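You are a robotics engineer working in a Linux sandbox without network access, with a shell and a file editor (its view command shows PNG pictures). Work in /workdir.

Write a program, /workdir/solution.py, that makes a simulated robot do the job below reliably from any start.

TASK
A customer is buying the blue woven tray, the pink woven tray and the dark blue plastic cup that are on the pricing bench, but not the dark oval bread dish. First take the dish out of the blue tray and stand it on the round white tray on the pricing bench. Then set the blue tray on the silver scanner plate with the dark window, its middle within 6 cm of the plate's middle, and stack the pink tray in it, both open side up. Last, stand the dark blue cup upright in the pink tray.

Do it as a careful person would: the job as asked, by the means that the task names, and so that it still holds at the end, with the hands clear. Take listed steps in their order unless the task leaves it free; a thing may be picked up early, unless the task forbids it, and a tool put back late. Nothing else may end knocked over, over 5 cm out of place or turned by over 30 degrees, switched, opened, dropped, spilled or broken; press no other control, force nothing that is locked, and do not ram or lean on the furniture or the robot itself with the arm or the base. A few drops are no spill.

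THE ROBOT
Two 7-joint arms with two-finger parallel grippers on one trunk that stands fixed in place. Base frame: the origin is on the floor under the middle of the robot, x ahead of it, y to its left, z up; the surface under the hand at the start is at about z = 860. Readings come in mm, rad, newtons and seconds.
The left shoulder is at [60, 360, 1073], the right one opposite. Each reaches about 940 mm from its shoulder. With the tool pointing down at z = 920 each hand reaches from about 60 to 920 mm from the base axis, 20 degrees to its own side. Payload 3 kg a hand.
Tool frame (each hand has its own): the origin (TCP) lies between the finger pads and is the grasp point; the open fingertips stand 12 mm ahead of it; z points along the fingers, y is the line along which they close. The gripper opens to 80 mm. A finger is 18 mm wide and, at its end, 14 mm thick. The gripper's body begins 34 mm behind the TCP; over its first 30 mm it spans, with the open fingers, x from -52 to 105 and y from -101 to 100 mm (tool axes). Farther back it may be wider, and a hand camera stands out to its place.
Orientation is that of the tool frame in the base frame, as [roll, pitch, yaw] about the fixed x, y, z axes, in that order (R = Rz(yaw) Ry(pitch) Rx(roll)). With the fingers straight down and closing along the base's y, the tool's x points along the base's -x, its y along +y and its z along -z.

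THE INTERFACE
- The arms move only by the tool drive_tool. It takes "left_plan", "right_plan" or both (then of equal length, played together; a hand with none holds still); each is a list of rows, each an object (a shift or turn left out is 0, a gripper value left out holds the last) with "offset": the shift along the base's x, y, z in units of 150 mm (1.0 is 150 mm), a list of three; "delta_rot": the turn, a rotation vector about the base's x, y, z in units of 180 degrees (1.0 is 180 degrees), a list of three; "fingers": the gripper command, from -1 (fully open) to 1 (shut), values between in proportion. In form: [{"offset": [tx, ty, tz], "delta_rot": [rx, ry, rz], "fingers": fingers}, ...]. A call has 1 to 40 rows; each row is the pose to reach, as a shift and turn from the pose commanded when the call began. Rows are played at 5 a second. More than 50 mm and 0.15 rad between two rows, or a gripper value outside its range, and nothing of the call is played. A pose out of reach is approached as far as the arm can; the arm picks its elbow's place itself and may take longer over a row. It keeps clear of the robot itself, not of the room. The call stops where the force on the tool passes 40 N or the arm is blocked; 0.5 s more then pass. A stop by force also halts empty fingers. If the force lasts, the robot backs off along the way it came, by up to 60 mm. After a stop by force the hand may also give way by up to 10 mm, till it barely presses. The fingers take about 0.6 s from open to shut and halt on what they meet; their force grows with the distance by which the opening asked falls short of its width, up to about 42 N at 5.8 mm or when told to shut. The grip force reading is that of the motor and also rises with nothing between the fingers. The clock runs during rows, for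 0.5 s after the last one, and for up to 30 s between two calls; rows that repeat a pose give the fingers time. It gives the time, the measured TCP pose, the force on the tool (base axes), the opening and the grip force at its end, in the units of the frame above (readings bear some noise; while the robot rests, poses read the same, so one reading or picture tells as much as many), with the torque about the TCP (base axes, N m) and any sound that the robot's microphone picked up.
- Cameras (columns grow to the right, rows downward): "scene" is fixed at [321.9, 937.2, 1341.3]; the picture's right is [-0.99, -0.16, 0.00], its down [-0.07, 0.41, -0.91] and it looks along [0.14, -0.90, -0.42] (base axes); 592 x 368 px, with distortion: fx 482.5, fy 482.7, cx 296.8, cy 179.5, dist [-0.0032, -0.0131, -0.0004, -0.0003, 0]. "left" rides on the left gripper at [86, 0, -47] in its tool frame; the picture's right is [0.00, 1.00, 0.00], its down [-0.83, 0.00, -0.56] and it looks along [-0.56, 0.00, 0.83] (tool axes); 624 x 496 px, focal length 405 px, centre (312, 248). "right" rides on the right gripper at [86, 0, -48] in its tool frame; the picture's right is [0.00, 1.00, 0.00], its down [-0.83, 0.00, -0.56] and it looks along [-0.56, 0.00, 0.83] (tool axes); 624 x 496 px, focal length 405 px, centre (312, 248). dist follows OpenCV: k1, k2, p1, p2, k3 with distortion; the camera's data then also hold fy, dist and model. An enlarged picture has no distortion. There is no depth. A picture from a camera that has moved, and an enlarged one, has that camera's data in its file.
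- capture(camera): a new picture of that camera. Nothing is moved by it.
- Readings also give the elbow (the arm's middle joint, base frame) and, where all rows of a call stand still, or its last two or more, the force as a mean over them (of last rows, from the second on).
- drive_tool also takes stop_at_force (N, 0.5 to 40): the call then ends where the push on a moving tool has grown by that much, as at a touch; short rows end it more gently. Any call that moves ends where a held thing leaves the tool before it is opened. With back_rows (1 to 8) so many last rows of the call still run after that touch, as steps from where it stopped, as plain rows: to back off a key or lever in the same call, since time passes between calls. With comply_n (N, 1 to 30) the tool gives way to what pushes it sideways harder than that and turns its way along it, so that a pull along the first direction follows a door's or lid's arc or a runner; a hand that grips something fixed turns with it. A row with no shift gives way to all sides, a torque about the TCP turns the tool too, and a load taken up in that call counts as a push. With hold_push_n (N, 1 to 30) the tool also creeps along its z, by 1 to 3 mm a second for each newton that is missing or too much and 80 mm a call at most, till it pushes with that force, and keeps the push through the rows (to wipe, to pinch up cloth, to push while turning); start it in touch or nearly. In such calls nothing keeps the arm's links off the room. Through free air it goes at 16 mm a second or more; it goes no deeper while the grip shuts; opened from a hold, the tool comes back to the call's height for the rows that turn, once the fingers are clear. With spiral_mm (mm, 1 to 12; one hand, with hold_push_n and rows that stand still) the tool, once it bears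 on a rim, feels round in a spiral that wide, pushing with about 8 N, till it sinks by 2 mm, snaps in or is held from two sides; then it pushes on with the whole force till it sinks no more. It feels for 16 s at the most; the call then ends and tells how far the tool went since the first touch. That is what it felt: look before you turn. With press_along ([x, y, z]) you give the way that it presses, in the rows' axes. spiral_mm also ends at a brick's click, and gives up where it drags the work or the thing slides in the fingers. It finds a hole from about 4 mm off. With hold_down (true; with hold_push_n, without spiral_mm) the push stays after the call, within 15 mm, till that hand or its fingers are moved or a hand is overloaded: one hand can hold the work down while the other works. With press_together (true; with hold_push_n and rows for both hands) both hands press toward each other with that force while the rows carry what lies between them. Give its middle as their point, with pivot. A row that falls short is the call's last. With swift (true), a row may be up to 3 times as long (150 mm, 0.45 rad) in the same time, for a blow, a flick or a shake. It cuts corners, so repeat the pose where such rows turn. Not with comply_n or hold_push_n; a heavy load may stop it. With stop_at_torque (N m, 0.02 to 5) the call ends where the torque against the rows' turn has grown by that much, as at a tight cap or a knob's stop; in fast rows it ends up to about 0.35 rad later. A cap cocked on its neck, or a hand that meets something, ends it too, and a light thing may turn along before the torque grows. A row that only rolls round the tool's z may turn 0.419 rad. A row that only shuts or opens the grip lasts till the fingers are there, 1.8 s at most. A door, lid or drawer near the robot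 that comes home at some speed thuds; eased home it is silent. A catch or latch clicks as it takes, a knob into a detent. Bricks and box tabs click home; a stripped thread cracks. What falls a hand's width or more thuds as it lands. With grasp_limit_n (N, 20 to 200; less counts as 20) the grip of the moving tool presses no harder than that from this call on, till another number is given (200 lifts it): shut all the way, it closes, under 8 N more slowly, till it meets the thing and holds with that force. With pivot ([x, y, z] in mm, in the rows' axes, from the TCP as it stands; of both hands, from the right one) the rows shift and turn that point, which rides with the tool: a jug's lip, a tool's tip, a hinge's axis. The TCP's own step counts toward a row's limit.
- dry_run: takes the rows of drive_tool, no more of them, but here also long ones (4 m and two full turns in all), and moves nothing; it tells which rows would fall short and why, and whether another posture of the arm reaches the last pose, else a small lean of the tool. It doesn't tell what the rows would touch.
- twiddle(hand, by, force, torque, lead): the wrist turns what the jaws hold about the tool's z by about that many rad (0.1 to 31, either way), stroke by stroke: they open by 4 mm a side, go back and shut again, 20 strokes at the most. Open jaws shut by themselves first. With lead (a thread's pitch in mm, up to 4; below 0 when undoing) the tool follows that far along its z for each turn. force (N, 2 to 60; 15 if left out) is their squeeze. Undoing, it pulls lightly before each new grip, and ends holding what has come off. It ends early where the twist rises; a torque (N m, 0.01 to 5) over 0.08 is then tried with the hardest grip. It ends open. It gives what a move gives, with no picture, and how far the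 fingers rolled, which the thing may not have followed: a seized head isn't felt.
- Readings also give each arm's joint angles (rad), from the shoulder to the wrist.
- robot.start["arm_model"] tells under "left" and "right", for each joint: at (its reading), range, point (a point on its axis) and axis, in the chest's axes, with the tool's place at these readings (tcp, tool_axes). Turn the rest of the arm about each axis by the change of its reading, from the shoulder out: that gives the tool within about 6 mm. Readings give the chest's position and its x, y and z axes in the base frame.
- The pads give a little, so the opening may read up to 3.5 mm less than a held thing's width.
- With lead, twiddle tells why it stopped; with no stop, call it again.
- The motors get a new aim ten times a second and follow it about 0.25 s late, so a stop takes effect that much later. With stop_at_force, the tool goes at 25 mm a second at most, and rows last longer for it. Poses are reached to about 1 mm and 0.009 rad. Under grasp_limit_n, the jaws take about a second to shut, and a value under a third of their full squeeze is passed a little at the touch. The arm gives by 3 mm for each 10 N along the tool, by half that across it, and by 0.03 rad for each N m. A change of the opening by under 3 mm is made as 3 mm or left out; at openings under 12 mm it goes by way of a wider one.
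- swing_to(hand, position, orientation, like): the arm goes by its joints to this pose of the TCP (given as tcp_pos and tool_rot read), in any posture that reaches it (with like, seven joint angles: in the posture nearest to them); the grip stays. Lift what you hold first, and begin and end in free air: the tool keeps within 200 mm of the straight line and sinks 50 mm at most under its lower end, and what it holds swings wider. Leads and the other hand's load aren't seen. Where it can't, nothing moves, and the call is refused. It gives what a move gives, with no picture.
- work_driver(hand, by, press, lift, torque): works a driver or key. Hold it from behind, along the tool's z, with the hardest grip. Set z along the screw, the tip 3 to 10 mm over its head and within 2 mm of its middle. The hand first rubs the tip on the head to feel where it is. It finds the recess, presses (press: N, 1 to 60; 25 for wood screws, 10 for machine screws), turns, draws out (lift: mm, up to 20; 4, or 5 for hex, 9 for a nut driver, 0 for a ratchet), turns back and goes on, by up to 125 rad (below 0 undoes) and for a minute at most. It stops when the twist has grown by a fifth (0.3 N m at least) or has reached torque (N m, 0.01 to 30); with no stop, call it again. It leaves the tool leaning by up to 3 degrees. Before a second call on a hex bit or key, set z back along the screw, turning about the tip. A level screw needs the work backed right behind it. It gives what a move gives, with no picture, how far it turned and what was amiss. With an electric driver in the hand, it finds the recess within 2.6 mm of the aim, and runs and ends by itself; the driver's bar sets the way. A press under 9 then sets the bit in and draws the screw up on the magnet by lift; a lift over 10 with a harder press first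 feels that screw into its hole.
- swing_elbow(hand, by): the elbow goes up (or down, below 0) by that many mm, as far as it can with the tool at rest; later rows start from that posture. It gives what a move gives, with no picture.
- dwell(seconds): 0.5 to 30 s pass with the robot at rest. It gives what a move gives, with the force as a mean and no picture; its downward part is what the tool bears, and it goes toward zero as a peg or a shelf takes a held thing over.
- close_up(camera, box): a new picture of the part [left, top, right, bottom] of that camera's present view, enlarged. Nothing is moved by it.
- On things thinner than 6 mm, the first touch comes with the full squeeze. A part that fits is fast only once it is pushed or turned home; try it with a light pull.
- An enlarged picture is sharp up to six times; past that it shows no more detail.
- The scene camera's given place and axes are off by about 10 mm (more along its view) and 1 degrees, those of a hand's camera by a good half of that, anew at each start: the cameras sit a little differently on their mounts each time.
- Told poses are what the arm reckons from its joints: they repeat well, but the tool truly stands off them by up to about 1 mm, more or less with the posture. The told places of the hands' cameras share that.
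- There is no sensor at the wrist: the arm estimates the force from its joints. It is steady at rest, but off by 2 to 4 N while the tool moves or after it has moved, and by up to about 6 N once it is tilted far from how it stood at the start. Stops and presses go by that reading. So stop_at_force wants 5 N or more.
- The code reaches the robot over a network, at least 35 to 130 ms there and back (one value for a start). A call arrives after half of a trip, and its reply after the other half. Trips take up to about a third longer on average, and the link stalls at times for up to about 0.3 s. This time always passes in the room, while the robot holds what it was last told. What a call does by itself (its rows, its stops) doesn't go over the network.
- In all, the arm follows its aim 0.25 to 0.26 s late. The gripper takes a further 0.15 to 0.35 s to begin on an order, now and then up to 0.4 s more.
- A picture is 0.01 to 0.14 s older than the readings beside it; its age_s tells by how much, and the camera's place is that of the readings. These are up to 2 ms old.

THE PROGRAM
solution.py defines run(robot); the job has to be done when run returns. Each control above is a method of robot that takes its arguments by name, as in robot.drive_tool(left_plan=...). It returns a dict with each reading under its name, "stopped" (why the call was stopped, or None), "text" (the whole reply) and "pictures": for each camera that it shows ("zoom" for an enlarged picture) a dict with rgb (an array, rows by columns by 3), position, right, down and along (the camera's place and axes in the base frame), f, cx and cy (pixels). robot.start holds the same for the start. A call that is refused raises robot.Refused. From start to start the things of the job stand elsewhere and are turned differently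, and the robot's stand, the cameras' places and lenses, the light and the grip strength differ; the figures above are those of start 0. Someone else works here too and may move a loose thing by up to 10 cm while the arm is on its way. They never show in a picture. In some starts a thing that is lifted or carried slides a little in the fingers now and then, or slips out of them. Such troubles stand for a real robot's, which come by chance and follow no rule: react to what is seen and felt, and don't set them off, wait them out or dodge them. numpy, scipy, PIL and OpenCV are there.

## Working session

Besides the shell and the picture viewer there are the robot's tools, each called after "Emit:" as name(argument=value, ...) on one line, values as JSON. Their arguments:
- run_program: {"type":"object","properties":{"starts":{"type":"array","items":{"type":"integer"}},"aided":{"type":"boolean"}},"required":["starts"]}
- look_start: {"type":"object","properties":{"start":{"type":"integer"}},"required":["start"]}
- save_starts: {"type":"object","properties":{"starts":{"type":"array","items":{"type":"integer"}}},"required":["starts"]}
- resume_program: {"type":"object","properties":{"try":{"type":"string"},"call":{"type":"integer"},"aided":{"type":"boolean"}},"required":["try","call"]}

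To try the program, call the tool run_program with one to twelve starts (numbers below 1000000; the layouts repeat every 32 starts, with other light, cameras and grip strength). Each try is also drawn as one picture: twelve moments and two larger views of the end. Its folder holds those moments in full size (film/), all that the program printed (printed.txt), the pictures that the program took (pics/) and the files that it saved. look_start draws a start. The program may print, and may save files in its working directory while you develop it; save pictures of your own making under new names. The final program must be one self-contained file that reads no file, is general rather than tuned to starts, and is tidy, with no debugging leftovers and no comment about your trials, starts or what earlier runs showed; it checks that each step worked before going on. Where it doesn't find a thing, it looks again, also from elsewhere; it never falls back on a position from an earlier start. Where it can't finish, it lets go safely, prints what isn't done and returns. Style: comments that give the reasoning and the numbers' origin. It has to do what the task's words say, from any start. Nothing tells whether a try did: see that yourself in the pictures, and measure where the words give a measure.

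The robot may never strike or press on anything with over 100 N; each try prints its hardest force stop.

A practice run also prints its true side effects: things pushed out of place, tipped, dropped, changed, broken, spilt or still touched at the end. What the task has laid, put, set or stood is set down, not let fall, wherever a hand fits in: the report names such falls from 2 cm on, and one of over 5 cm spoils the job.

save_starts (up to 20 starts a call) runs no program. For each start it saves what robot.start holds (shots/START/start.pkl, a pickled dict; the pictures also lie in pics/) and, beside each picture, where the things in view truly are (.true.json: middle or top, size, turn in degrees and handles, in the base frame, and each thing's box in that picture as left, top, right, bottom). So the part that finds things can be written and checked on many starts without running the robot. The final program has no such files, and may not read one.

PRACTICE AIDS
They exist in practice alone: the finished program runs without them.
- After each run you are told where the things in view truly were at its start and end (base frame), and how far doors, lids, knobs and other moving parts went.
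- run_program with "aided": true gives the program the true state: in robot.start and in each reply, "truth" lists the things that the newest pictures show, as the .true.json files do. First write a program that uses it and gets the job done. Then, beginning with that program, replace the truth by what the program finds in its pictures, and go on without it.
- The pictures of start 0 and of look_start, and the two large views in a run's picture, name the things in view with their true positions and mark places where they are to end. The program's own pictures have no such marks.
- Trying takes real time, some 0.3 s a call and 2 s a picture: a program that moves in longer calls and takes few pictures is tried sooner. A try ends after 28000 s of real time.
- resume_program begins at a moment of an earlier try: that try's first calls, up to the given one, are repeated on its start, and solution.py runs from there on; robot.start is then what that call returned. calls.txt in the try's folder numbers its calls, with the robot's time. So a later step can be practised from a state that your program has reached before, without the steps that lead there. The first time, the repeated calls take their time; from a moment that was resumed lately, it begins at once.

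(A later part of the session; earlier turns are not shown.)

```bash
cd /workdir/dev; cat p3_arms.py p4_plan.py
```

```text
# ---------------------------------------------------------------- the arms

HANDS = ("left", "right")
OTHER = {"left": "right", "right": "left"}
SIDE = {"left": 1, "right": -1}
SHOULDER = {hand: np.array([60.0, 360.0 * SIDE[hand], 1073.0]) for hand in HANDS}
WRIST = (0, 0, -207.0)   # the wrist's middle in the tool frame, from the arm model
CAMERA = make_pose((86, 0, -47.5), turn("y", -34.1) @ turn("z", 90))   # right, down, along

# Steps per row (mm, rad): the drive allows 50 and 0.15; a thing held by its rim is swung gently.
BRISK, GENTLE, SLOW = (46.0, 0.135), (26.0, 0.075), (12.0, 0.05)


def box_corners(low, high):
    return np.array(list(itertools.product(*zip(low, high))), float)


def box_skin(low, high, spacing=8.0):
    axes = [np.linspace(a, b, int(np.ceil((b - a) / spacing)) + 1) for a, b in zip(low, high)]
    points = np.stack(np.meshgrid(*axes), -1).reshape(-1, 3)
    return points[((points == low) | (points == high)).any(1)]


# Boxes in the tool frame: the gripper's body as described, its camera, and the wrist behind both.
HAND_BOXES = (((-52, -101, -104), (34, 101, -34)), ((34, -24, -104), (105, 24, -34)),
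              ((-75, -75, -280), (75, 75, -104)))
HAND_SKIN = np.vstack([box_skin(*box, spacing) for box, spacing in zip(HAND_BOXES, (8, 8, 15))])


def fingers(opening, margin=0.0):
    """Corners of both fingers in the tool frame; they thicken from 14 mm towards the body."""
    inner = opening / 2 - margin
    corners = [(x * (9 + margin), y, z) for x in (-1, 1)
               for z, thick in ((12 + margin, 14), (-34, 28)) for y in (inner, inner + thick + 2 * margin)]
    return [np.array(corners) * (1, side, 1) for side in (-1, 1)]


def hand_skin(opening):
    shares = np.linspace(0, 1, 8)[:, None, None]
    shanks = [tip + shares * (root - tip) for corners in fingers(opening)
              for tip, root in [(corners[corners[:, 2] > 0], corners[corners[:, 2] < 0])]]
    return np.vstack([HAND_SKIN] + [shank.reshape(-1, 3) for shank in shanks])


def wrist_twist(hand, pose):
    """Roughly how far the last joint is from the middle of its range, which ends at 164 degrees.

    In the middle, the camera is turned 45 degrees from facing the shoulder."""
    arm = heading(place(pose, WRIST) - SHOULDER[hand])
    return wrap(heading(-pose[:3, 0]) - arm + 45 * SIDE[hand])


def turn_needed(hand, a, b):
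    """The turn about the vertical from tool pose a to b, the way round that the wrist allows."""
    arm = [heading(place(pose, WRIST) - SHOULDER[hand]) for pose in (a, b)]
    return wrist_twist(hand, b) - wrist_twist(hand, a) + wrap(arm[1] - arm[0])


def stretch(hand, pose):
    return np.linalg.norm(place(pose, WRIST) - SHOULDER[hand])


def within_reach(hand, pose, spare=0.0):
    """A quick test; the dry run has the last word. The arm is folded at 270 mm, straight at 805."""
    return 270 + spare < stretch(hand, pose) < 798 - spare and abs(wrist_twist(hand, pose)) < 172 - spare / 2


def densify(hand, start, keys, pace):
    """Poses from the start through all key poses, no farther apart than the pace."""
    poses = []
    for a, b in zip([start] + keys, keys):
        swing = turn_needed(hand, a, b)
        unswung = make_pose(b[:3, 3], turn("z", -swing) @ b[:3, :3])
        rest = rotation_between(a, unswung)
        angle = np.hypot(np.radians(swing) + rest[2], np.linalg.norm(rest[:2]))
        count = int(max(np.linalg.norm(b[:3, 3] - a[:3, 3]) / pace[0], angle / pace[1])) + 1
        for share in np.arange(1, count + 1) / count:
            pose = blend(a, unswung, share)
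            poses.append(make_pose(pose[:3, 3], turn("z", share * swing) @ pose[:3, :3]))
    return poses


def plan_rows(start, poses):
    """Rows for drive_tool. A rotation vector is continued past half a turn instead of flipping."""
    rows, last = [], np.zeros(3)
    for pose in poses:
        vector = rotation_between(start, pose)
        if np.linalg.norm(vector - last) > np.pi:
            vector = vector - 2 * np.pi * unit(vector + 1e-9)
        last = vector
        rows.append({"offset": ((pose[:3, 3] - start[:3, 3]) / 150).tolist(),
                     "delta_rot": (vector / np.pi).tolist()})
    return rows


def looking_at(eye, target, facing):
    """The tool pose whose camera looks from the eye at the target, the fingers towards `facing`."""
    along = unit(np.asarray(target, float) - eye)
    down = unit(np.cross(along, direction(facing + 90)))
    return make_pose(eye, np.c_[np.cross(down, along), down, along]) @ np.linalg.inv(CAMERA)


class Arms:
    """Absolute moves, grips and calibrated pictures on top of the robot's calls."""

    def __init__(self, robot):
        self.robot = robot
        self.reading = robot.start
        self.aim = {hand: self.measured(hand) for hand in HANDS}
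        self.mount = {hand: np.zeros(6) for hand in HANDS}

    def measured(self, hand):
        rotation = Rotation.from_euler("xyz", self.reading[hand + "_tool_rot"]).as_matrix()
        return make_pose(self.reading[hand + "_tcp_pos"], rotation)

    def opening(self, hand):
        return self.reading[hand + "_opening"]

    def holds(self, hand):
        """Shut on nothing the fingers read 0; on the thinnest wall, a tray's, about 2 mm."""
        return 0.7 < self.opening(hand) < 15

    def play(self, paths, opening=None, **options):
        """Play a list of poses for each hand given. True if nothing stopped or held back an arm."""
        length = max(map(len, paths.values()))
        paths = {hand: poses + poses[-1:] * (length - len(poses)) for hand, poses in paths.items()}
        calls = -(-length // 40)
        for part in np.array_split(np.arange(length), calls):
            plans = {hand + "_plan": plan_rows(self.aim[hand], [poses[i] for i in part])
                     for hand, poses in paths.items()}
            if opening is not None:
                for row in itertools.chain(*plans.values()):
                    row["fingers"] = 1 - opening / 40
            self.reading = self.robot.drive_tool(**plans, **options)
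            # Rows count from the commanded pose. A load bends the arm off it, but only a call
            # that is cut short resets it to the measured one.
            if self.reading["stopped"] or "out of reach" in self.reading["text"]:
                self.aim.update({hand: self.measured(hand) for hand in paths})
                return False
            self.aim.update({hand: poses[part[-1]] for hand, poses in paths.items()})
        return True

    def is_wound_up(self, hand):
        """The shoulder's first and third joints can drift against each other till one is at its end."""
        return np.abs(self.reading[hand + "_joint angles"][0:3:2]).max() > 1.0

    def reset_posture(self, hand):
        """Swing an arm that is in free air back to how it stood at the start."""
        start = self.robot.start
        try:
            self.reading = self.robot.swing_to(hand=hand, position=start[hand + "_tcp_pos"],
                                               orientation=start[hand + "_tool_rot"],
                                               like=start[hand + "_joint angles"])
        except self.robot.Refused as refusal:
            print(f"The {hand} arm stays as it is: {refusal}")
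        self.aim[hand] = self.measured(hand)

    def move(self, hand, keys, pace=BRISK, **options):
        return self.move_both({hand: keys}, pace, **options)

    def move_both(self, keys, pace=BRISK, **options):
        """Go through key poses; the last is held for one row, so that a picture is not blurred."""
        paths = {hand: densify(hand, self.aim[hand], poses + poses[-1:], pace)
                 for hand, poses in keys.items()}
        return self.play(paths, **options)

    def set_fingers(self, hand, opening):
        return self.play({hand: [self.aim[hand]] * 3}, opening)

    def can_follow(self, hand, other_pose, keys):
        """Dry-run a path of up to 30 key poses, with the other hand at a given pose."""
        other = OTHER[hand]
        poses = densify(hand, self.aim[hand], keys, (400, 0.8))[:40]
        aside = densify(other, self.aim[other], [other_pose], (400, 0.8))
        aside += aside[-1:] * (len(poses) - len(aside))
        try:
            reply = self.robot.dry_run(**{hand + "_plan": plan_rows(self.aim[hand], poses),
                                          other + "_plan": plan_rows(self.aim[other], aside)})
        except self.robot.Refused:
            return False
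        return "fall short" not in reply["text"]

    def look(self, hand):
        """A picture from a hand's camera, with the fingers and the other arm masked."""
        view = View(self.robot.capture(camera=hand)["pictures"][hand], self.mount[hand])
        for side in HANDS:
            for corners in fingers(self.opening(side), margin=4):
                view.cover(view.covered, place(self.measured(side), corners))
        other = self.measured(OTHER[hand])
        for box in HAND_BOXES:
            view.cover(view.covered, place(other, box_corners(*box)))
        joints = (place(other, WRIST), self.reading[OTHER[hand] + "_elbow"])
        link = box_corners((-70,) * 3, (70,) * 3)
        view.cover(view.covered, np.vstack([link + joint for joint in joints]))
        return view


# ---------------------------------------------------------------- planning

# The counter's built-in fittings, as boxes in the plate's frame, measured on pictures.
FITTINGS = np.array([
    [(243, -1000, 0), (400, 1000, 300)],    # jar, spare cups and bottle along the back wall
    [(220, -220, 0), (400, 135, 70)],       # keys and label roll
    [(220, 135, 0), (400, 215, 200)],       # hand scanner
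    [(250, -140, 0), (400, 40, 450)],       # display
    [(85, -357, 0), (320, -223, 110)],      # label printer
    [(140, -1000, 0), (400, -380, 90)],     # stamp and pens
    [(-460, -1000, 0), (400, -680, 40)],    # cloth
    [(-154, 835, 0), (400, 1000, 900)],     # shelves
], float)
FRONT_EDGE = -455.0     # of the bench, in the plate's frame

OPEN = 44.0             # finger opening round a wall: 20 mm of play to each side
BACK_OFF = 70.0         # from a pinch back along the fingers to where they are clear of the rim
AIR = 1120.0            # a TCP this high passes over everything loose, however the hand is turned
TIGHT, ROOMY = 6.0, 22.0    # least gap allowed (vision is good to 2 mm), and the gap that is plenty
HEADROOM = 15.0         # under a carried thing: enough to pass, little to fall if it slips
SPARE = 12.0            # of the reach is left unplanned, for the corrections after later looks
PRESS = 2.0             # aiming this much too low makes sure of the landing and costs under 10 N
NEAR = 40.0             # a thing this near its goal is set down without another look
NEST = 5.0              # one tray rests this much higher in the other
OPEN_HAND = hand_skin(OPEN)


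class Room:
    """The fittings and the given things as obstacles: a point cloud and a map of heights."""
    CELL, HALF = 5.0, 220

    def __init__(self, plate, poses, keep_free=()):
        self.to_plate = np.linalg.inv(plate)
        self.heights = np.zeros((2 * self.HALF, 2 * self.HALF), np.float32)
        bodies = [[place(plate, box_corners(*box))] for box in FITTINGS]
        clouds = [np.zeros((1, 3)), *keep_free]
        for name, pose in poses.items():
            # Hands and things come from above, so the space under a flared rim counts as filled.
            rim = place(pose, SHAPES[name].rim)
            clouds += [place(pose, SHAPES[name].skin)] + [rim - drop * UP for drop in range(0, 60, 6)]
            bodies.append([place(pose, SHAPES[name].corners), place(pose, SHAPES[name].foot + SHAPES[name].floor * UP)])
        self.tree = cKDTree(np.vstack(clouds))
        # From the lowest body up, draw its top and then, for a vessel, its floor.
        for part in itertools.chain(*sorted(bodies, key=lambda parts: parts[0][:, 2].max())):
            cv2.fillConvexPoly(self.heights, cv2.convexHull(self.cells(part)), part[:, 2].max() - BENCH)
        self.heights = cv2.dilate(self.heights, cv2.getStructuringElement(cv2.MORPH_ELLIPSE, (7, 7)))

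    def cells(self, points):
        cells = np.rint(place(self.to_plate, points)[:, :2] / self.CELL) + self.HALF
        return np.clip(cells, 0, 2 * self.HALF - 1).astype(np.int32)

    def gap(self, points):
        local = place(self.to_plate, points)[:, None]
        outside = np.maximum(np.maximum(FITTINGS[:, 0] - local, local - FITTINGS[:, 1]), 0)
        return min(self.tree.query(points, distance_upper_bound=ROOMY)[0].min(),
                   np.sqrt((outside ** 2).sum(2).min()), ROOMY)

    def hand_gap(self, tool):
        points = place(tool, OPEN_HAND)
        return min(self.gap(points), points[:, 2].min() - BENCH)

    def approach_gap(self, tool):
        """The hand's least gap at a pinch and on its way in."""
        gap = self.hand_gap(tool)
        return gap if gap < TIGHT else min(gap, self.hand_gap(backed_off(tool)))

    def rise(self, points):
        """How far the points must be raised to be over everything within 15 mm of them."""
        column, row = self.cells(points).T
        return (BENCH + self.heights[row, column] - points[:, 2]).max()


def crowding(gap):
    """Cost of a gap: nothing when roomy, 2 when tight, and forbidden below that."""
    return 2 * ((ROOMY - gap) / (ROOMY - TIGHT)) ** 2 if gap >= TIGHT else np.inf


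def strain(hand, tool):
    """Cost of a pose near the wrist's limit, so close that the elbow swings out, so far that the
    arm is nearly straight, or on the other arm's side."""
    twist, reach = abs(wrist_twist(hand, tool)), stretch(hand, tool)
    excess = ((twist - 140) / 40, (twist - 158) / 4, (330 - reach) / 30, (reach - 760) / 40,
              -SIDE[hand] * tool[1, 3] / 300)
    return np.maximum(excess, 0).sum()


def pinches(shape):
    """(cost, tool pose in the thing's frame) for each way to pinch it with the pads flat on the wall.

    Long things are taken at mid-side, where their weight has the least leverage."""
    bearings = (90, -90) if shape.period else range(0, 360, 20)
    offsets = (0, 30, -30) if shape.radius > 200 else (0,)
    lean = np.radians(shape.wall)
    for bearing, offset, side in itertools.product(bearings, offsets, (1, -1)):
        out, along = direction(bearing), direction(bearing + 90)
        x, z = side * along, -(out * np.sin(lean) + UP * np.cos(lean))
        position = out * shape.pinch[0] + UP * shape.pinch[1] + offset * along
        yield abs(offset) / 30, make_pose(position, np.c_[x, np.cross(z, x), z])


def upright(tool, degrees):
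    """The tool rolled about the rim towards the vertical, which lifts the gripper's low corner."""
    return tool @ make_pose(rotation=turn("x", degrees * np.sign(tool[2, 1])))


def rolls(shape):
    """(cost, degrees) by which the hand may stand more upright than the wall at pick or release."""
    return [(degrees / 10, degrees) for degrees in (0, 5, 10, 14, 18, 22, 26) if degrees <= shape.wall]


def backed_off(tool, distance=BACK_OFF):
    return shifted(tool, -distance * tool[:3, 2])


def in_air(hand, tool):
    """Straight above, or drawn towards the shoulder where that would stretch the arm."""
    raised = shifted(tool, max(AIR - tool[2, 3], 0) * UP)
    return shifted(raised, max(stretch(hand, raised) - 770, 0) * direction(heading(SHOULDER[hand] - tool[:3, 3])))


def drooping(shape, held):
    """Where a thing's skin gets to if it slides down to its rim in the pinch.

    The lip then parts the pads, and the thing sags by its leverage: a tray by 12 degrees."""
    sag = np.radians(shape.pinch[0] / 11) * unit(np.cross(held[:3, 3], UP))
    return place(nudged(np.eye(4), np.r_[0, 0, shape.pinch[1] - shape.height, sag], held[:3, 3]), shape.skin)


@dataclass
class Target:
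    """Where a thing is to go: (cost, pose) for each acceptable pose, and the vessel that is in."""
    goals: list
    vessel: str = None
    aside: bool = False     # only out of the way for now


def release_pose(name, target, goal, held, roll):
    """The tool's pose when it lets go. The sag in the grip ends as the thing lands.

    A finger does not fit between nested walls, so a tray is let go with its far side resting in
    the other (6 degrees of roll) and the outer fingertip 4 mm over that one's rim (27 mm up)."""
    sag = max(np.degrees(np.arcsin(abs(held[2, 1]))) - SHAPES[name].wall, 0)
    if name == "pink" and target.vessel:
        return shifted(upright(goal @ held, sag + max(roll, 6)), 27 * UP)
    return shifted(upright(goal @ held, sag + roll), -PRESS * UP)


@dataclass
class Plan:
    cost: float
    name: str
    hand: str
    held: np.ndarray    # the tool in the thing's frame while it is carried
    pick: np.ndarray
    goal: np.ndarray = None
    put: np.ndarray = None


class Planner:
    """Chooses hand, pinch, goal and route for bringing one thing to a target."""

    def __init__(self, plate, poses, name, target, keep_free=()):
        self.name, self.shape, self.pose, self.target = name, SHAPES[name], poses[name], target
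        others = {other: pose for other, pose in poses.items() if other != name}
        self.room = Room(plate, others)
        others.pop(target.vessel, None)
        self.beside = Room(plate, others)
        reserved = Room(plate, others, keep_free)
        # A goal close beside something taller than the vessels would mean a high carry.
        goals = [(cost + crowding(reserved.gap(skin)) + max(reserved.rise(skin) - 70, 0) / 50, goal)
                 for cost, goal in target.goals for skin in [place(goal, self.shape.skin)]]
        self.goals = sorted((item for item in goals if item[0] < np.inf), key=lambda item: item[0])

    def plans(self):
        """All plans that are clear and in reach, the best first."""
        plans = []
        for hand, (cost, held) in itertools.product(HANDS, pinches(self.shape)):
            picks = [(more + strain(hand, tool) + crowding(self.room.approach_gap(tool)), tool)
                     for more, roll in rolls(self.shape) for tool in [upright(self.pose @ held, roll)]
                     if within_reach(hand, tool, SPARE) and within_reach(hand, backed_off(tool), SPARE)]
            if picks:
                more, pick = min(picks, key=lambda item: item[0])
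                plans.append(self.with_ending(Plan(cost + more, self.name, hand, held, pick), SPARE))
        return sorted(filter(None, plans), key=lambda plan: plan.cost)

    def with_ending(self, plan, spare):
        """The plan with the best goal and release for its grip, or None."""
        best, bound = None, np.inf
        for (cost, goal), (more, roll) in itertools.product(self.goals, rolls(self.shape)):
            cost += plan.cost + more
            if cost >= bound:
                continue
            put = release_pose(self.name, self.target, goal, plan.held, roll)
            if within_reach(plan.hand, put, spare) and within_reach(plan.hand, shifted(put, 80 * UP), spare):
                cost += strain(plan.hand, put) + abs(turn_needed(plan.hand, plan.pick, put)) / 300
                cost += crowding(self.beside.hand_gap(put)) if cost < bound else 0
                if cost < bound:
                    best, bound = replace(plan, cost=cost, goal=goal, put=put), cost
        return best

    def route(self, plan, start):
        """Tool poses that carry the thing level and as low as it can go from `start` to over its goal.

        The turn is tried early, throughout and late, and the way straight and bowed. On a long
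        way there has to be room for the thing to droop."""
        hand, held = plan.hand, plan.held
        cloud = np.vstack([place(held, hand_skin(0)), self.shape.skin]
                          + [drooping(self.shape, held)] * int(apart(start, plan.goal) > NEAR))
        yaw = heading((start @ held)[:3, 0]) - heading(held[:3, 0])
        swing = turn_needed(hand, level_pose(*start[:3, 3], yaw) @ held, plan.goal @ held)
        way = plan.goal[:3, 3] - start[:3, 3]
        length = np.linalg.norm(way[:2])
        shares = np.linspace(0, 1, int((length + abs(np.radians(swing)) * self.shape.radius) / 20) + 2)
        best, bound = None, np.inf
        for (begin, end), bow in itertools.product(((0, 1), (0, 0.6), (0.4, 1)), (0, 0.15, -0.15, 0.3, -0.3)):
            spots = start[:3, 3] + np.outer(shares, way) + bow * np.outer(np.sin(np.pi * shares), np.cross(UP, way))
            yaws = yaw + swing * np.clip((shares - begin) / (end - begin), 0, 1)
            poses = [level_pose(x, y, BENCH, angle) for (x, y, _), angle in zip(spots, yaws)]
            lifts = maximum_filter1d([self.room.rise(place(pose, cloud)) for pose in poses], 3) + HEADROOM
            lifts = np.minimum(np.maximum.accumulate(lifts), np.maximum.accumulate(lifts[::-1])[::-1])
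            tools = [shifted(pose, lift * UP) @ held for pose, lift in zip(poses, lifts)]
            cost = lifts.max() + lifts.mean() + 100 * abs(bow) + 10 * (end - begin < 1)
            if cost < bound and lifts.max() < 220 and all(within_reach(hand, tool) for tool in tools):
                best, bound = tools, cost
        return best


def floor_pose(name, pose):
    """The level frame on a vessel's floor."""
    return level_pose(*pose[:2, 3], pose[2, 3] + SHAPES[name].floor, yaw_of(pose))


def target_for(name, plate, poses):
    """Where the task wants a thing."""
    if name == "dish":
        # Crosswise, and up to 22 mm off the middle away from the plate: the trays need the room.
        floor = floor_pose("round", poses["round"])
        away = np.clip((360 - apart(floor, plate)) / 3, 0, 22) * -plate[:3, 0]
        return Target([(abs(off) / 10, level_pose(*(floor[:3, 3] + away), yaw_of(plate) + yaw + off))
                       for yaw in (90, -90) for off in (0, 15, -15, 30, -30)], "round")
    if name == "blue":
        # Of the 60 mm that the task allows, 45 may be used to keep clear of the neighbours.
        grid = [(x, y) for x in range(-45, 46, 15) for y in range(-45, 46, 15) if np.hypot(x, y) <= 45]
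        return Target([((x * x + y * y) / 45 ** 2 + abs(off) / 20, plate @ level_pose(x, y, 0, yaw + off))
                       for x, y in grid for yaw in (90, -90) for off in (0, 7, -7, 15, -15)])
    if name == "pink":
        return Target([(0, poses["blue"] @ level_pose(0, 0, NEST, yaw)) for yaw in (0, 180)], "blue")
    # The cup's foot (radius 28) stays 15 mm inside the tray's floor (138 by 94 from the middle).
    floor = floor_pose("pink", poses["pink"])
    return Target([(np.hypot(x, y) / 100, floor @ level_pose(x, y, 0, yaw))
                   for x in (0, 45, -45, 90, -90) for y in (0, 25, -25, 50, -50)
                   for yaw in range(0, 360, 30)], "pink")


def parking_for(name, plate, pose, wish):
    """Places on the bare bench round a thing's pose, the more like a wished-for pose the better."""
    shape = SHAPES[name]
    goals = []
    for x, y in itertools.product(range(-200, 201, 40), repeat=2):
        for off in (0, 20, -20, 50, -50, 80, -80) if shape.period else (0, 90, 180, -90):
            goal = level_pose(pose[0, 3] + x, pose[1, 3] + y, BENCH, yaw_of(pose) + off)
            turned = abs(wrap(yaw_of(goal) - yaw_of(wish), shape.period)) if shape.period else 0
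            if place(np.linalg.inv(plate) @ goal, shape.foot)[:, 0].min() > FRONT_EDGE + 40:
                goals.append((apart(goal, wish) / 150 + turned / 50, goal))
    return Target(goals, aside=True)


def direct_choices(name, plate, poses):
    """(cost, planner, plan) for each way to do a step, or first to put aside a thing that crowds it."""
    target = target_for(name, plate, poses)
    planner = Planner(plate, poses, name, target)
    options = [(plan.cost, planner, plan) for plan in planner.plans()]
    for blocker in {"dish": ["cup"], "blue": ["cup", "pink"], "pink": ["cup"], "cup": []}[name]:
        if blocker not in poses:
            continue
        rest = {other: pose for other, pose in poses.items() if other != blocker}
        for free in Planner(plate, rest, name, target).plans()[:1]:
            cost = free.cost + 2.5   # an extra move is worth a little more than one tight gap
            if all(cost < option[0] for option in options):
                needed = [place(tool, OPEN_HAND) for tool in (free.pick, backed_off(free.pick), free.put)]
                needed.append(place(free.goal, SHAPES[name].skin))
                parking = parking_for(blocker, plate, poses[blocker], poses[blocker])
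                aside = Planner(plate, poses, blocker, parking, needed)
                options += [(cost + plan.cost / 100, aside, plan) for plan in aside.plans()]
    return options


def halfway_choices(name, plate, poses):
    """The same for taking a thing part of the way, where no one grip reaches from pick to goal."""
    goal = target_for(name, plate, poses).goals[0][1]
    planner = Planner(plate, poses, name, parking_for(name, plate, poses[name], goal))
    return [(plan.cost, planner, plan) for plan in planner.plans()]
```

```bash
cd /workdir/dev; cat p5_job.py; cat build.sh devlog.py drop.py off.py ov.py pics.py sub.py
```

```text
# ---------------------------------------------------------------- keeping track of the things

AREA = (200, -750, 1000, 750)   # the part of the bench that the arms can work on
VESSEL = {"dish": "round", "pink": "blue", "cup": "pink"}   # what goes into what


def convincing(fit):
    """Shadows take up to 40 % of a true outline's edges; a false one seldom finds half."""
    return fit.shown > 0.3 and fit.support > (0.6 if fit.doubt else 0.5)


class Scene:
    """Where the things are, as last seen. What is not to be found has no pose."""

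    def __init__(self, plate):
        self.plate = plate
        self.poses = {}

    def sights(self, name, views):
        """The views, masked for the things that reach higher than this one and so can hide it."""
        bodies = {other: place(pose, SHAPES[other].corners) for other, pose in self.poses.items()}
        top = bodies.pop(name)[:, 2].max() if name in bodies else BENCH + SHAPES[name].height
        return [(view, view.mask([body for body in bodies.values() if body[:, 2].max() > top + 3]))
                for view in views]

    def ground(self, name, pose):
        """The height of a thing's foot if it stands at this place."""
        if name == "pink" and "blue" in self.poses and apart(pose, self.poses["blue"]) < 30:
            return self.poses["blue"][2, 3] + NEST
        for vessel in ("pink", "blue", "round") if name in ("dish", "cup") else ():
            if vessel in self.poses and apart(pose, self.poses[vessel]) < 120:
                return floor_pose(vessel, self.poses[vessel])[2, 3]
        return PLATE_TOP if apart(pose, self.plate) < 120 else BENCH

    def standing_at(self, name, pose):
        return level_pose(*pose[:2, 3], self.ground(name, pose), yaw_of(pose))

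    def fit(self, name, sights, guess, freedom, doubt=0.0):
        """A fit that counts for nothing if it lies in the bench or takes the blue tray for the pink."""
        fit = fit_outline(sights, SHAPES[name], guess, freedom)
        if (place(fit.pose, SHAPES[name].corners)[:, 2].min() < BENCH - 7
                or name == "pink" and blueness(sights, fit.pose) > 0.35):
            return replace(fit, support=0.0, points=0)
        return replace(fit, doubt=doubt)

    def check(self, name, sights, last):
        """Fit a thing where it was last, standing or leaning as it did then."""
        fits = [self.fit(name, sights, self.standing_at(name, last), STANDING)]
        if tilt_of(last) > 1:
            fits.append(self.fit(name, sights, last, RESTING, doubt=0.05))
        return max(fits, key=lambda fit: fit.merit)

    def search(self, name, sights):
        """The best fit anywhere. It takes much to believe that a thing does not stand, for a
        tilted outline can also follow the edge of the thing's shadow."""
        guesses = standing_guesses(sights, SHAPES[name], BENCH, AREA)
        fits = [self.fit(name, sights, self.standing_at(name, guess), STANDING, doubt=0.1) for guess in guesses]
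        fits += [self.fit(name, sights, guess, ANY_POSE, doubt=0.25) for guess in guesses]
        return max(fits, key=lambda fit: fit.merit * convincing(fit) + fit.shown / 10)

    def update(self, views, held=None):
        """Bring the poses up to date, the tallest things first. Returns the names of those
        that are neither seen nor hidden at their last place."""
        doubtful, stacked = set(), self.is_done("pink")
        for name in ("cup", "dish", "pink", "blue", "round"):
            if name == held:
                continue
            sights, last = self.sights(name, views), self.poses.get(name)
            fit = None if last is None else self.check(name, sights, last)
            if fit and fit.shown < 0.2 and not (name == "blue" and stacked and not self.is_done("pink")):
                continue   # out of sight: no news
            if not fit or fit.support < 0.8:
                other = self.search(name, sights)
                if convincing(other) and not (fit and fit.shown > 0.3 and fit.merit > other.merit):
                    fit = other
            if fit and convincing(fit):
                self.poses[name] = fit.pose if last is None else turned_like(fit.pose, last, SHAPES[name].period)
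            elif name == "blue" and stacked and "pink" in self.poses:
                # Not to be seen, so it is still under the pink tray, wherever that was pushed.
                self.poses[name] = self.standing_at(name, self.poses["pink"])
            elif not fit or fit.shown > 0.3:
                doubtful.add(name)
                if fit and fit.support < 0.4:
                    del self.poses[name]
        return doubtful

    def has_moved(self, name, pose):
        """Gone from that pose, or further from it than two sightings of a thing at rest differ."""
        corners = SHAPES[name].corners
        return (name not in self.poses
                or np.linalg.norm(place(pose, corners) - place(self.poses[name], corners), axis=1).max() > 12)

    def follow_grip(self, plan, tool, views):
        """The tool's pose in the held thing's frame, or None if the thing is not seen in the fingers.

        Things sag and swing (rad) in the pinch and slide down (mm); mostly a little, at times far."""
        sights, pinch = self.sights(plan.name, views), tool[:3, 3]
        expected = tool @ np.linalg.inv(plan.held)
        for sags, swings, slides in (((0, 0.07, -0.07), (0, 0.07, -0.07), (0,)),
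                                     ((0, 0.2, -0.2), np.linspace(-0.7, 0.7, 9), (0, 12, 24))):
            guesses = [nudged(expected, np.r_[0, 0, -slide, sag * tool[:3, 0] + swing * tool[:3, 1]], pinch)
                       for sag, swing, slide in itertools.product(sags, swings, slides)]
            fits = [fit_outline(sights, SHAPES[plan.name], guess, IN_GRIP, pivot=pinch) for guess in guesses]
            best = max(fits, key=lambda fit: fit.points * (1.15 if fit is fits[0] else 1))
            if best.support > 0.7:
                break
        held = np.linalg.inv(best.pose) @ tool
        held[2, 3] = max(held[2, 3], SHAPES[plan.name].pinch[1])   # nothing slides upward
        self.poses[plan.name] = tool @ np.linalg.inv(held)
        return held if best.support > 0.55 else None

    def is_done(self, name):
        if name not in self.poses or VESSEL.get(name, name) not in self.poses:
            return False
        pose, below = self.poses[name], self.poses[VESSEL[name]] if name in VESSEL else self.plate
        x, y, z = np.abs(place(np.linalg.inv(below), pose[:3, 3]))
        in_place = {
            "dish": np.hypot(x, y) < 35,   # further out, its foot climbs the round tray's wall
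            "blue": np.hypot(x, y) < 57,   # the task's 60 mm, less what vision may be off
            "pink": np.hypot(x, y) < 15 and abs(wrap(yaw_of(pose) - yaw_of(below), 180)) < 6,
            "cup": x < 120 and y < 80,     # on the tray's floor
        }[name]
        return in_place and z < NEST + 10 and tilt_of(pose) < 5


# ---------------------------------------------------------------- the job

STEPS = {
    "dish": "stand the bread dish on the round white tray",
    "blue": "set the blue tray on the scanner plate",
    "pink": "stack the pink tray in the blue one",
    "cup": "stand the cup in the pink tray",
}
TOUCH = 15.0    # N: well over the force reading's drift of 6 N, far under anything that harms
LANDING = 25.0  # N: that, and what it takes for a wall to turn in the pinch as its thing lands
ROUNDS = 16     # four moves do the job; the rest is for putting aside and for setbacks


class Setback(Exception):
    """Something did not go as planned; a new survey decides how to go on."""


def overview(hand, middle):
    """From 600 mm up a picture spans 920 mm, so the two hands cover the counter between them.

    The hand is not sent further out than 440 mm, where the arm is nearly straight at this height."""
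    eye = np.array([min(middle[0] - 320, 440), middle[1] + 100 + 300 * SIDE[hand], 1460])
    return looking_at(eye, (middle[0] - 140, eye[1], BENCH), 0)


def watching(hand, point, busy=()):
    """Looking at a point from the hand's own side, 330 mm clear of the places where the other is busy."""
    side = SIDE[hand]
    y = side * (max(side * spot[1] for spot in (point, *busy)) + 330)
    return looking_at(np.array([np.clip(point[0] - 150, 330, 500), np.clip(y, -600, 500), 1420]), point, -50 * side)


def lookout(plan):
    """Where the free hand waits and watches the goal."""
    return watching(OTHER[plan.hand], plan.goal[:3, 3], [plan.pick[:3, 3]])


class Job:
    def __init__(self, robot):
        self.arms = Arms(robot)
        self.scene = None
        self.failed = []      # picks that ended in a setback
        self.fallen = set()   # things that slipped and have not been set down since
        self.trail = []       # the way that the held thing has come

    # ---- looking

    def look_from(self, poses):
        if not self.arms.move_both({hand: [pose] for hand, pose in poses.items()}, opening=80):
            for hand, pose in poses.items():   # one arm's trouble has halted both
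                if not self.arms.move(hand, [pose], opening=80):
                    self.arms.reset_posture(hand)
                    self.arms.move(hand, [pose], opening=80)
        return [self.arms.look(hand) for hand in poses]

    def find_window(self):
        """The plate's window, sought in front of the robot and then further round."""
        for middle in ((760, -100), (850, 100), (850, -250), (620, 0)):
            views = self.look_from({hand: overview(hand, middle) for hand in HANDS})
            # One picture at a time, for the cameras do not agree yet.
            fits = [fit_outline(sights, WINDOW, guess, STANDING)
                    for sights in ([(view, view.mask([]))] for view in views)
                    for guess in standing_guesses(sights, WINDOW, PLATE_TOP, AREA)]
            fit = max(fits, key=lambda fit: fit.points)
            if fit.shown > 0.6 and fit.support > 0.7:
                return level_pose(*fit.pose[:3, 3], wrap(yaw_of(fit.pose), 180))
        raise Setback("the scanner plate is not to be seen")

    def calibrate_cameras(self):
        """Show each camera the window from afar and from two bearings; returns the plate's pose.

        The window is seen off the picture's middle, which tells the camera's roll from its own turn."""
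        window, found = self.find_window(), []
        middle = window[:3, 3]
        for hand in HANDS:
            views = []
            for aside, askance in ((-35, -110), (25, 110)):
                bearing = heading(middle - SHOULDER[hand]) + aside * SIDE[hand]
                point = middle + askance * SIDE[hand] * direction(bearing + 90)
                poses = [looking_at(middle - back * direction(bearing) + 330 * UP, point, bearing)
                         for back in range(230, 430, 20)]
                views += self.look_from({hand: next((p for p in poses if within_reach(hand, p)), poses[-1])})
            views += self.look_from({hand: overview(hand, middle)})
            self.arms.mount[hand], plate = calibrate(views, window)
            found.append(plate)
        return blend(*found, 0.5)

    def survey(self):
        """Find all things afresh, looking again from elsewhere while one is missing."""
        scene, middle = self.scene, self.scene.plate[:3, 3]
        views = self.look_from({hand: overview(hand, middle) for hand in HANDS})
        for hand in filter(self.arms.is_wound_up, HANDS):
            self.arms.reset_posture(hand)
            self.arms.move(hand, [overview(hand, middle)])
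        for offset in ((-150, 0), (-250, 400), (0, 300), None):
            if len(scene.poses) < len(SHAPES):
                scene.update(views)   # what stands in what is known only after a first pass
            doubtful = scene.update(views)
            if not (doubtful and offset):
                break
            views += self.look_from({hand: watching(hand, middle + (offset[0], offset[1] * SIDE[hand], 0))
                                     for hand in HANDS})
        scene.poses = {name: pose for name, pose in scene.poses.items() if name not in doubtful}

    def look_round(self, held=None):
        views = [self.arms.look(hand) for hand in HANDS]
        grip = held and self.scene.follow_grip(held, self.arms.measured(held.hand), views)
        if held and grip is None:
            raise Setback(f"the {SHAPES[held.name].label} is not where the fingers should hold it")
        self.scene.update(views, held=held and held.name)
        return grip

    # ---- one move of one thing

    def choose(self, name):
        """The best plan for a step that the arm can follow. Picks like ones that failed cost more."""
        for needed in (name, VESSEL.get(name, name)):
            if needed not in self.scene.poses:
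                raise Setback(f"the {SHAPES[needed].label} is not to be seen")

        def cost(option):
            pick = option[2].pick
            return option[0] + 1.5 * sum(apart(pick, old) < 40 and np.linalg.norm(rotation_between(pick, old)) < 0.8
                                         for old in self.failed)

        for choices in (direct_choices, halfway_choices):
            for _, planner, plan in sorted(choices(name, self.scene.plate, self.scene.poses), key=cost):
                route, hover = planner.route(plan, planner.pose), backed_off(plan.pick)
                if route and self.arms.can_follow(plan.hand, lookout(plan), [
                        in_air(plan.hand, hover), hover, plan.pick, *route[:-1:len(route) // 20 + 1], route[-1], plan.put]):
                    return plan, planner.target
        raise Setback(f"no clear grip on the {SHAPES[name].label} is in reach")

    def pick_up(self, plan):
        """Go in along the fingers, pinch and lift. Anything may be moved meanwhile, so look twice:
        from above all things, and with the fingertips 10 mm over the rim."""
        arms, scene, hand, name = self.arms, self.scene, plan.hand, plan.name
        label, planned = SHAPES[name].label, dict(scene.poses)
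        hover = backed_off(plan.pick)
        if not (arms.move_both({hand: [in_air(hand, hover)], OTHER[hand]: [lookout(plan)]})
                and arms.move(hand, [hover], opening=OPEN)):
            raise Setback(f"the hand was stopped on its way to the {label}")
        for distance in (SHAPES[name].height - SHAPES[name].pinch[1] + 24, 0):
            self.look_round()
            for other, pose in planned.items():
                if scene.has_moved(other, pose):
                    raise Setback(f"the {SHAPES[other].label} is no longer where it was")
            pick = scene.poses[name] @ np.linalg.inv(planned[name]) @ plan.pick
            if not arms.move(hand, [backed_off(pick, distance)], GENTLE, stop_at_force=TOUCH):
                raise Setback(f"the fingers met something at the {label}")
        arms.set_fingers(hand, 0)
        if not arms.holds(hand):
< truncated lines 280-295 >
...tells that the thing has
        slid or sagged, for a tray that hangs from its lip would sweep the bench."""
        width = self.arms.opening(plan.hand)
        for stage in range(0, len(route), 4):
            self.move_held(plan, route[stage:stage + 4], GENTLE)
            if abs(self.arms.opening(plan.hand) - width) > 0.8:
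                return False
        return True

    def bring(self, plan, target):
        """Carry the held thing over its goal, looking again at both after every long way."""
        scene, name = self.scene, plan.name
        for _ in range(8):
            known = dict(scene.poses)
            plan = replace(plan, cost=0, pick=self.arms.aim[plan.hand], held=self.look_round(plan))
            if name != "cup" and plan.held[2, 3] > SHAPES[name].pinch[1] + 7:
                raise Setback(f"the {SHAPES[name].label} has slid down and hangs from its lip")
            if VESSEL.get(name, name) not in scene.poses and not target.aside:
                raise Setback(f"the {SHAPES[VESSEL[name]].label} is no longer where it was")
            poses = {**known, **scene.poses}
            target = replace(target, goals=[(0, plan.goal)]) if target.aside else target_for(name, scene.plate, poses)
            planner = Planner(scene.plate, poses, name, target)
            plan = planner.with_ending(plan, SPARE / 2) or planner.with_ending(plan, 0)
            route = plan and planner.route(plan, poses[name])
            if not route:
                break
            if self.carry(plan, route) and apart(plan.goal, poses[name]) <= NEAR:
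                return plan
        raise Setback(f"there is no clear way for the {SHAPES[name].label}")

    def set_down(self, plan):
        level = plan.goal @ plan.held
        # Stay level for as long as the gripper's low corner allows: it rises 1.7 mm a degree of roll.
        roll = np.degrees(np.linalg.norm(rotation_between(level, plan.put)))
        low = shifted(level, (plan.put[2, 3] - level[2, 3] + 1.7 * roll + PRESS) * UP)
        # A thing that has slid down in the pinch lands early, and after a stop the hand yields 10 mm.
        self.move_held(plan, [low, plan.put], SLOW, may_end_short=20, stop_at_force=LANDING)
        self.let_go(plan.hand, level)
        self.scene.poses[plan.name] = plan.goal

    def put_back(self, plan):
        """Return the held thing the way it came. If that fails, or if it hangs from its lip (over
        4 mm thick) and would be dragged far, lower it onto what is under it."""
        arms, scene, hand, name = self.arms, self.scene, plan.hand, plan.name
        rest, to_thing = self.trail[0], np.linalg.inv(plan.held)
        dragged = name != "cup" and arms.opening(hand) > 4 and len(self.trail) > 14
        if dragged or not arms.move(hand, [arms.aim[hand]] + self.trail[:0:-1], GENTLE):
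            room = Room(scene.plate, {other: pose for other, pose in scene.poses.items() if other != name})
            rest = shifted(arms.aim[hand], room.rise(place(arms.aim[hand] @ to_thing, SHAPES[name].skin)) * UP)
        if arms.holds(hand):
            arms.move(hand, [rest], SLOW, stop_at_force=LANDING)
        scene.poses[name] = rest @ to_thing

    def let_go(self, hand, along):
        """Open and leave along the wall, so that the rim cannot catch on the outer pad."""
        self.arms.set_fingers(hand, OPEN)
        clear = shifted(self.arms.aim[hand], -BACK_OFF * along[:3, 2])
        self.arms.move(hand, [clear], GENTLE)
        self.arms.move(hand, [in_air(hand, self.arms.aim[hand])])

    def move_thing(self, plan, target):
        try:
            self.pick_up(plan)
            self.set_down(self.bring(plan, target))
        except (Setback, self.arms.robot.Refused):
            self.failed.append(plan.pick)
            self.fallen.add(plan.name)
            if self.arms.holds(plan.hand):
                self.put_back(plan)
            self.let_go(plan.hand, self.arms.aim[plan.hand])
            raise

    # ---- the whole

    def to_do(self):
        """The steps not seen to be done. What fell into its place is set down again properly,
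        except for the pink tray, which no finger can take out of the blue one."""
        return [name for name in STEPS
                if not (self.scene and self.scene.is_done(name)) or name in self.fallen - {"pink"}]

    def work(self):
        self.scene = Scene(self.calibrate_cameras())
        self.survey()
        idle = 0    # rounds on end in which there was nothing to try
        for _ in range(ROUNDS):
            if not self.to_do() or idle == 3:
                return
            name, idle = self.to_do()[0], idle + 1
            self.fallen.discard(name)
            try:
                choice = self.choose(name)
                idle = 0
                self.move_thing(*choice)
            except (Setback, self.arms.robot.Refused) as setback:
                print(f"Setback: {setback}.")
            self.survey()


def run(robot):
    job = Job(robot)
    try:
        job.work()
    except (Setback, robot.Refused) as reason:
        print(f"Stopped: {reason}.")
    for name in job.to_do():
        print(f"Not done: {STEPS[name]}.")
    if not job.to_do():
        print("All done.")
#!/bin/bash
# ./build.sh [dev ["{'cup':1}"]]
cd /workdir/dev
cat p1_geom.py p2_vision.py p3_arms.py p4_plan.py p5_job.py > ../solution.py
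[ "$1" = dev ] && cat devlog.py >> ../solution.py
[ -n "$2" ] && { echo "DROP_P = $2" >> ../solution.py; cat drop.py >> ../solution.py; }
python3 -m py_compile ../solution.py && wc -l ../solution.py


# ======== dev logging
import builtins, pickle, traceback, time as _time
np.set_printoptions(precision=1, suppress=True, linewidth=200)
def log(*a): builtins.print(*a, file=open("out.txt", "a"))
def print(*a): log("PRINT", *a); builtins.print(*a)
def P(T): return "(%.1f %.1f %.1f y%.1f t%.1f)" % (*T[:3, 3], yaw_of(T), tilt_of(T))
SHOTS = []; TRUTH = {}; SPY = []
def _truth(x):
    for t in x.get("truth") or []:
        n = {"bread dish": "dish", "round tray": "round", "plastic cup": "cup", "woven tray": "tray"}.get(t["name"])
        if not n or t["centre"][1] > 720: continue
        v = (*t["centre"], t["foot_top_z"][0], t["yaw"] + (90 if n == "tray" else 0), t["tilt"])
        TRUTH.setdefault(n, {})[v] = None
class Spy:
    def __init__(s, r): s.r = r; s.start = r.start; s.Refused = r.Refused; s.n = 0; s.last = r.start; SPY.append(s)
    def __getattr__(s, k):
        f = getattr(s.r, k)
        def g(**kw):
            s.n += 1
            try: x = f(**kw)
            except Exception as e:
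                log("  REFUSED", k, e); raise
            if k == "dry_run":
                if "short" in x["text"]: log("  #%d dry" % s.n, x["text"][:170])
            elif k == "capture":
                _truth(x); SHOTS.append(dict(n=s.n, cam=kw["camera"], pic=x["pictures"][kw["camera"]], truth=x.get("truth"), read={a: b for a, b in s.last.items() if a not in ("pictures", "text", "truth")}))
            else:
                s.last = x
                if k == "swing_to": log("  #%d swing" % s.n, kw["hand"], x[kw["hand"] + "_joint angles"], x["stopped"])
                for h in HANDS:
                    if h + "_plan" in kw and (x[h + "_tcp_pos"][2] < 1130 or x["stopped"] or "short" in x["text"]):
                        log("  #%d t%.1f %s n%d" % (s.n, x["time_s"], h[0], len(kw[h + "_plan"])), x[h + "_tcp_pos"], "F", x[h + "_contact_force"], "op", x[h + "_opening"], x[h + "_gripper_force"], (x["stopped"] or "")[:110], *[l[:150] for l in x["text"].split("\n") if "sound" in l or "heard" in l or "short" in l])
            return x
        return g
def _wrap(cls, name, after):
    f = getattr(cls, name)
    def g(self, *a, **k):
        pre = dict(poses=dict(self.poses), plate=self.plate) if cls is Scene else None
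        r = f(self, *a, **k); after(self, r, a, k, pre); return r
    setattr(cls, name, g)
_LAST = {}
def _refined(self, r, a, k, pre): _LAST[tuple(r.pose[:3, 3].round(4))] = r
def _updated(self, r, a, k, pre):
    SHOTS.append(dict(update=[v.told for v in a[0]], held=k.get("held"), before=pre["poses"], after=dict(self.poses), plate=self.plate, mount=dict(JOB[0].arms.mount), n=SPY[0].n))
    def one(n):
        if n not in self.poses: return n + " LOST"
        if n in r: return n + " DOUBT"
        if pre["poses"].get(n) is self.poses[n]: return ""
        f = _LAST.get(tuple(self.poses[n][:3, 3].round(4))) or Fit(None, -1, -1, 0); c = place(self.poses[n], UP * SHAPES[n].height / 2)
        s = "%s %.0f,%.0f,%.0f y%.0f t%.0f [%.2f %.2f]" % (n, *c[:2], self.poses[n][2, 3], yaw_of(self.poses[n]), tilt_of(self.poses[n]), f.shown, f.support)
        return s
    log(" see#%d" % SPY[0].n, " | ".join(filter(None, map(one, SHAPES))))
    if TRUTH: log("    true", " | ".join("%s %.0f,%.0f,%.0f y%.0f t%.0f" % (n, v[0], v[1], v[3], v[4], v[5]) for n in TRUTH for v in TRUTH[n] if (n, v) not in _LAST)); _LAST.update({(n, v): 1 for n in TRUTH for v in TRUTH[n]}); TRUTH.clear()
def _gripped(self, r, a, k, pre):
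    if r is None: log(" GRIP LOST"); r = np.linalg.inv(self.poses[a[0].name]) @ a[1]
    d = np.linalg.inv(a[0].held) @ r; T = self.poses[a[0].name]
    SHOTS.append(dict(grip=[v.told for v in a[2]], name=a[0].name, held=a[0].held, tool=a[1], before=pre["poses"], found=r, plate=self.plate, mount=dict(JOB[0].arms.mount), n=SPY[0].n))
    log(" grip", a[0].name, "d", d[:3, 3], np.degrees(Rotation.from_matrix(d[:3, :3]).as_rotvec()), "centre", place(T, UP * SHAPES[a[0].name].height / 2), "y%.1f t%.1f" % (yaw_of(T), tilt_of(T)), "sup %.2f" % fit_outline(self.sights(a[0].name, a[2]), SHAPES[a[0].name], T, IN_GRIP * 1e-3, (3,)).support)
_wrap(Scene, "fit", _refined); _wrap(Scene, "update", _updated); _wrap(Scene, "follow_grip", _gripped)
JOB = []
_wrap(Job, "__init__", lambda s, r, a, k, p: JOB.append(s))
_wrap(Job, "calibrate_cameras", lambda s, r, a, k, p: log("plate", P(r), {h: (m[:3], np.degrees(m[3:]) * 10) for h, m in s.arms.mount.items()}))
_wrap(Job, "choose", lambda s, r, a, k, p: log("PLAN", r[0].name, r[0].hand, "c%.1f" % r[0].cost, "pick", P(r[0].pick), "goal", P(r[0].goal), "put", P(r[0].put), "ASIDE" * r[1].aside))
_wrap(Job, "bring", lambda s, r, a, k, p: log(" final goal", P(r.goal), "put", P(r.put)))
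_run = run
def run(robot):
    t = _time.process_time()
    try: _run(Spy(robot))
    except Exception:
        log(traceback.format_exc()); builtins.print("CRASH")
    finally:
        log("cpu", _time.process_time() - t); pickle.dump(SHOTS, open("shots.pkl", "wb"))


# ======== dev: forced drops
import random
_rnd = random.Random(_time.time())
DROPS = {n: _rnd.random() ** 1.5 for n in STEPS if _rnd.random() < DROP_P.get(n, 0)}
_carry = Job.carry
def _dropping(self, plan, route):
    if plan.name in DROPS and len(route) > 8:
        k = int(DROPS.pop(plan.name) * len(route)) + 1
        if not _carry(self, plan, route[:k]): return False
        print("FORCED DROP", plan.name, k, len(route), P(self.arms.aim[plan.hand] @ np.linalg.inv(plan.held)))
        self.arms.set_fingers(plan.hand, 30); self.arms.play({plan.hand: [self.arms.aim[plan.hand]] * 3}); self.arms.set_fingers(plan.hand, 0)
        route = route[k - 1:]
    return _carry(self, plan, route)
Job.carry = _dropping
# offline helpers: rebuild masked views from a run's shots.pkl
import os,pickle,time,sys
_d=os.path.dirname(os.path.abspath(__file__)) if '__file__' in globals() else '/workdir/dev'
for _p in ('p1_geom.py','p2_vision.py','p3_arms.py','p4_plan.py','p5_job.py'):
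    if os.path.exists('/workdir/dev/'+_p): exec(compile(open('/workdir/dev/'+_p).read(),'/workdir/dev/'+_p,'exec'))
np.set_printoptions(precision=2,suppress=True,linewidth=200)
def P(T): return "(%.1f %.1f %.1f y%.1f t%.1f)" % (*T[:3, 3], yaw_of(T), tilt_of(T))
class _Fake:
    def __init__(s,shot): s.start=shot['read']; s.shot=shot
    def capture(s,camera): return {'pictures':{camera:s.shot['pic']}}
def view_of(shot,mount=np.zeros(6)):
    a=Arms(_Fake(shot)); a.mount[shot['cam']]=mount
    return a.look(shot['cam'])
def load(run): return pickle.load(open('/workdir/runs/%s/shots.pkl'%run,'rb'))
def truth_poses(truth):
    out={}
    for t in truth:
        n=t['name']
        if n=='scanner plate': out['plate']=level_pose(*t['top'],0)
        elif n=='bread dish': out['dish']=level_pose(*t['centre'][:2],t['foot_top_z'][0],t['yaw'])
        elif n=='round tray': out['round']=level_pose(*t['centre'][:2],t['foot_top_z'][0],0)
        elif n=='plastic cup': out['cup']=level_pose(*t['centre'][:2],t['foot_top_z'][0],0)
        elif n=='woven tray': out['blue' if t['centre'][1]<-200 else 'pink']=level_pose(*t['centre'][:2],t['foot_top_z'][0],t['yaw']+90)
    return out
# overlay: python3 ov.py run n [n...]  (n = call number of the update)
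exec(open('/workdir/dev/off.py').read())
def records(run):
    S=load(run); shots=[s for s in S if 'pic' in s]
    def views(rec,key):
        out=[]
        for T in rec[key]:
            s=[s for s in shots if s['n']<=rec['n'] and np.allclose(s['pic']['position'],T[:3,3],atol=1e-6)][-1]
            v=view_of(s,rec['mount'][s['cam']]); v.shot=s; out.append(v)
        return out
    return [(r,views(r,'update' if 'update' in r else 'grip')) for r in S if 'pic' not in r]
def overlay(v,poses,plate,k=2):
    im=cv2.resize(v.shot['pic']['rgb'][...,::-1],None,fx=k,fy=k,interpolation=cv2.INTER_CUBIC)
    sc=Scene(plate); sc.poses=dict(poses)
    cs,_=cv2.findContours(v.covered,cv2.RETR_LIST,cv2.CHAIN_APPROX_SIMPLE); cv2.drawContours(im,[c*k for c in cs],-1,(0,255,255),1)
    for n,p in poses.items():
        _,m=sc.sights(n,[v])[0]
        pts,px,nm,_=outline_pixels(v,m,SHAPES[n],p)
        if len(px)<3: continue
        ms,st=match_edges(v,SHAPES[n],px,nm,3)
        for q,a,b in zip(px,ms,st): cv2.circle(im,tuple(int(round(x)) for x in (q+.5)*k-.5),1,(0,255,0) if b and abs(a)<1.7 else (0,0,255),-1)
    return im
if __name__=='__main__':
    R=records(sys.argv[1]); ims=[]
    for n in map(int,sys.argv[2:]):
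        r,vs=[x for x in R if x[0]['n']==n and 'update' in x[0]][-1]
        ims.append(np.hstack([cv2.resize(overlay(v,{**r['before'],**r['after']},r['plate']),None,fx=.75,fy=.75,interpolation=cv2.INTER_AREA) for v in vs[-2:]]))
    cv2.imwrite('/workdir/view/ov.png',np.vstack(ims))
# montage of recorded shots: python3 pics.py cols width run:n ...
import sys,pickle,cv2,numpy as np
cols,w=int(sys.argv[1]),int(sys.argv[2]); ims=[]
for a in sys.argv[3:]:
    run,n=a.split(':'); s=[s for s in pickle.load(open('/workdir/runs/%s/shots.pkl'%run,'rb')) if 'pic' in s and s['n']==int(n)][0]
    i=s['pic']['rgb'][...,::-1]; ims.append(cv2.resize(i,(w,i.shape[0]*w//i.shape[1]),interpolation=cv2.INTER_AREA))
while len(ims)%cols: ims.append(ims[0]*0)
cv2.imwrite('/workdir/view/a.png',np.vstack([np.hstack(ims[i:i+cols]) for i in range(0,len(ims),cols)]))
def sub(path, old, new):
    path='/workdir/dev/'+path
    s=open(path).read(); assert s.count(old)==1,(path,old,s.count(old)); open(path,'w').write(s.replace(old,new))
```

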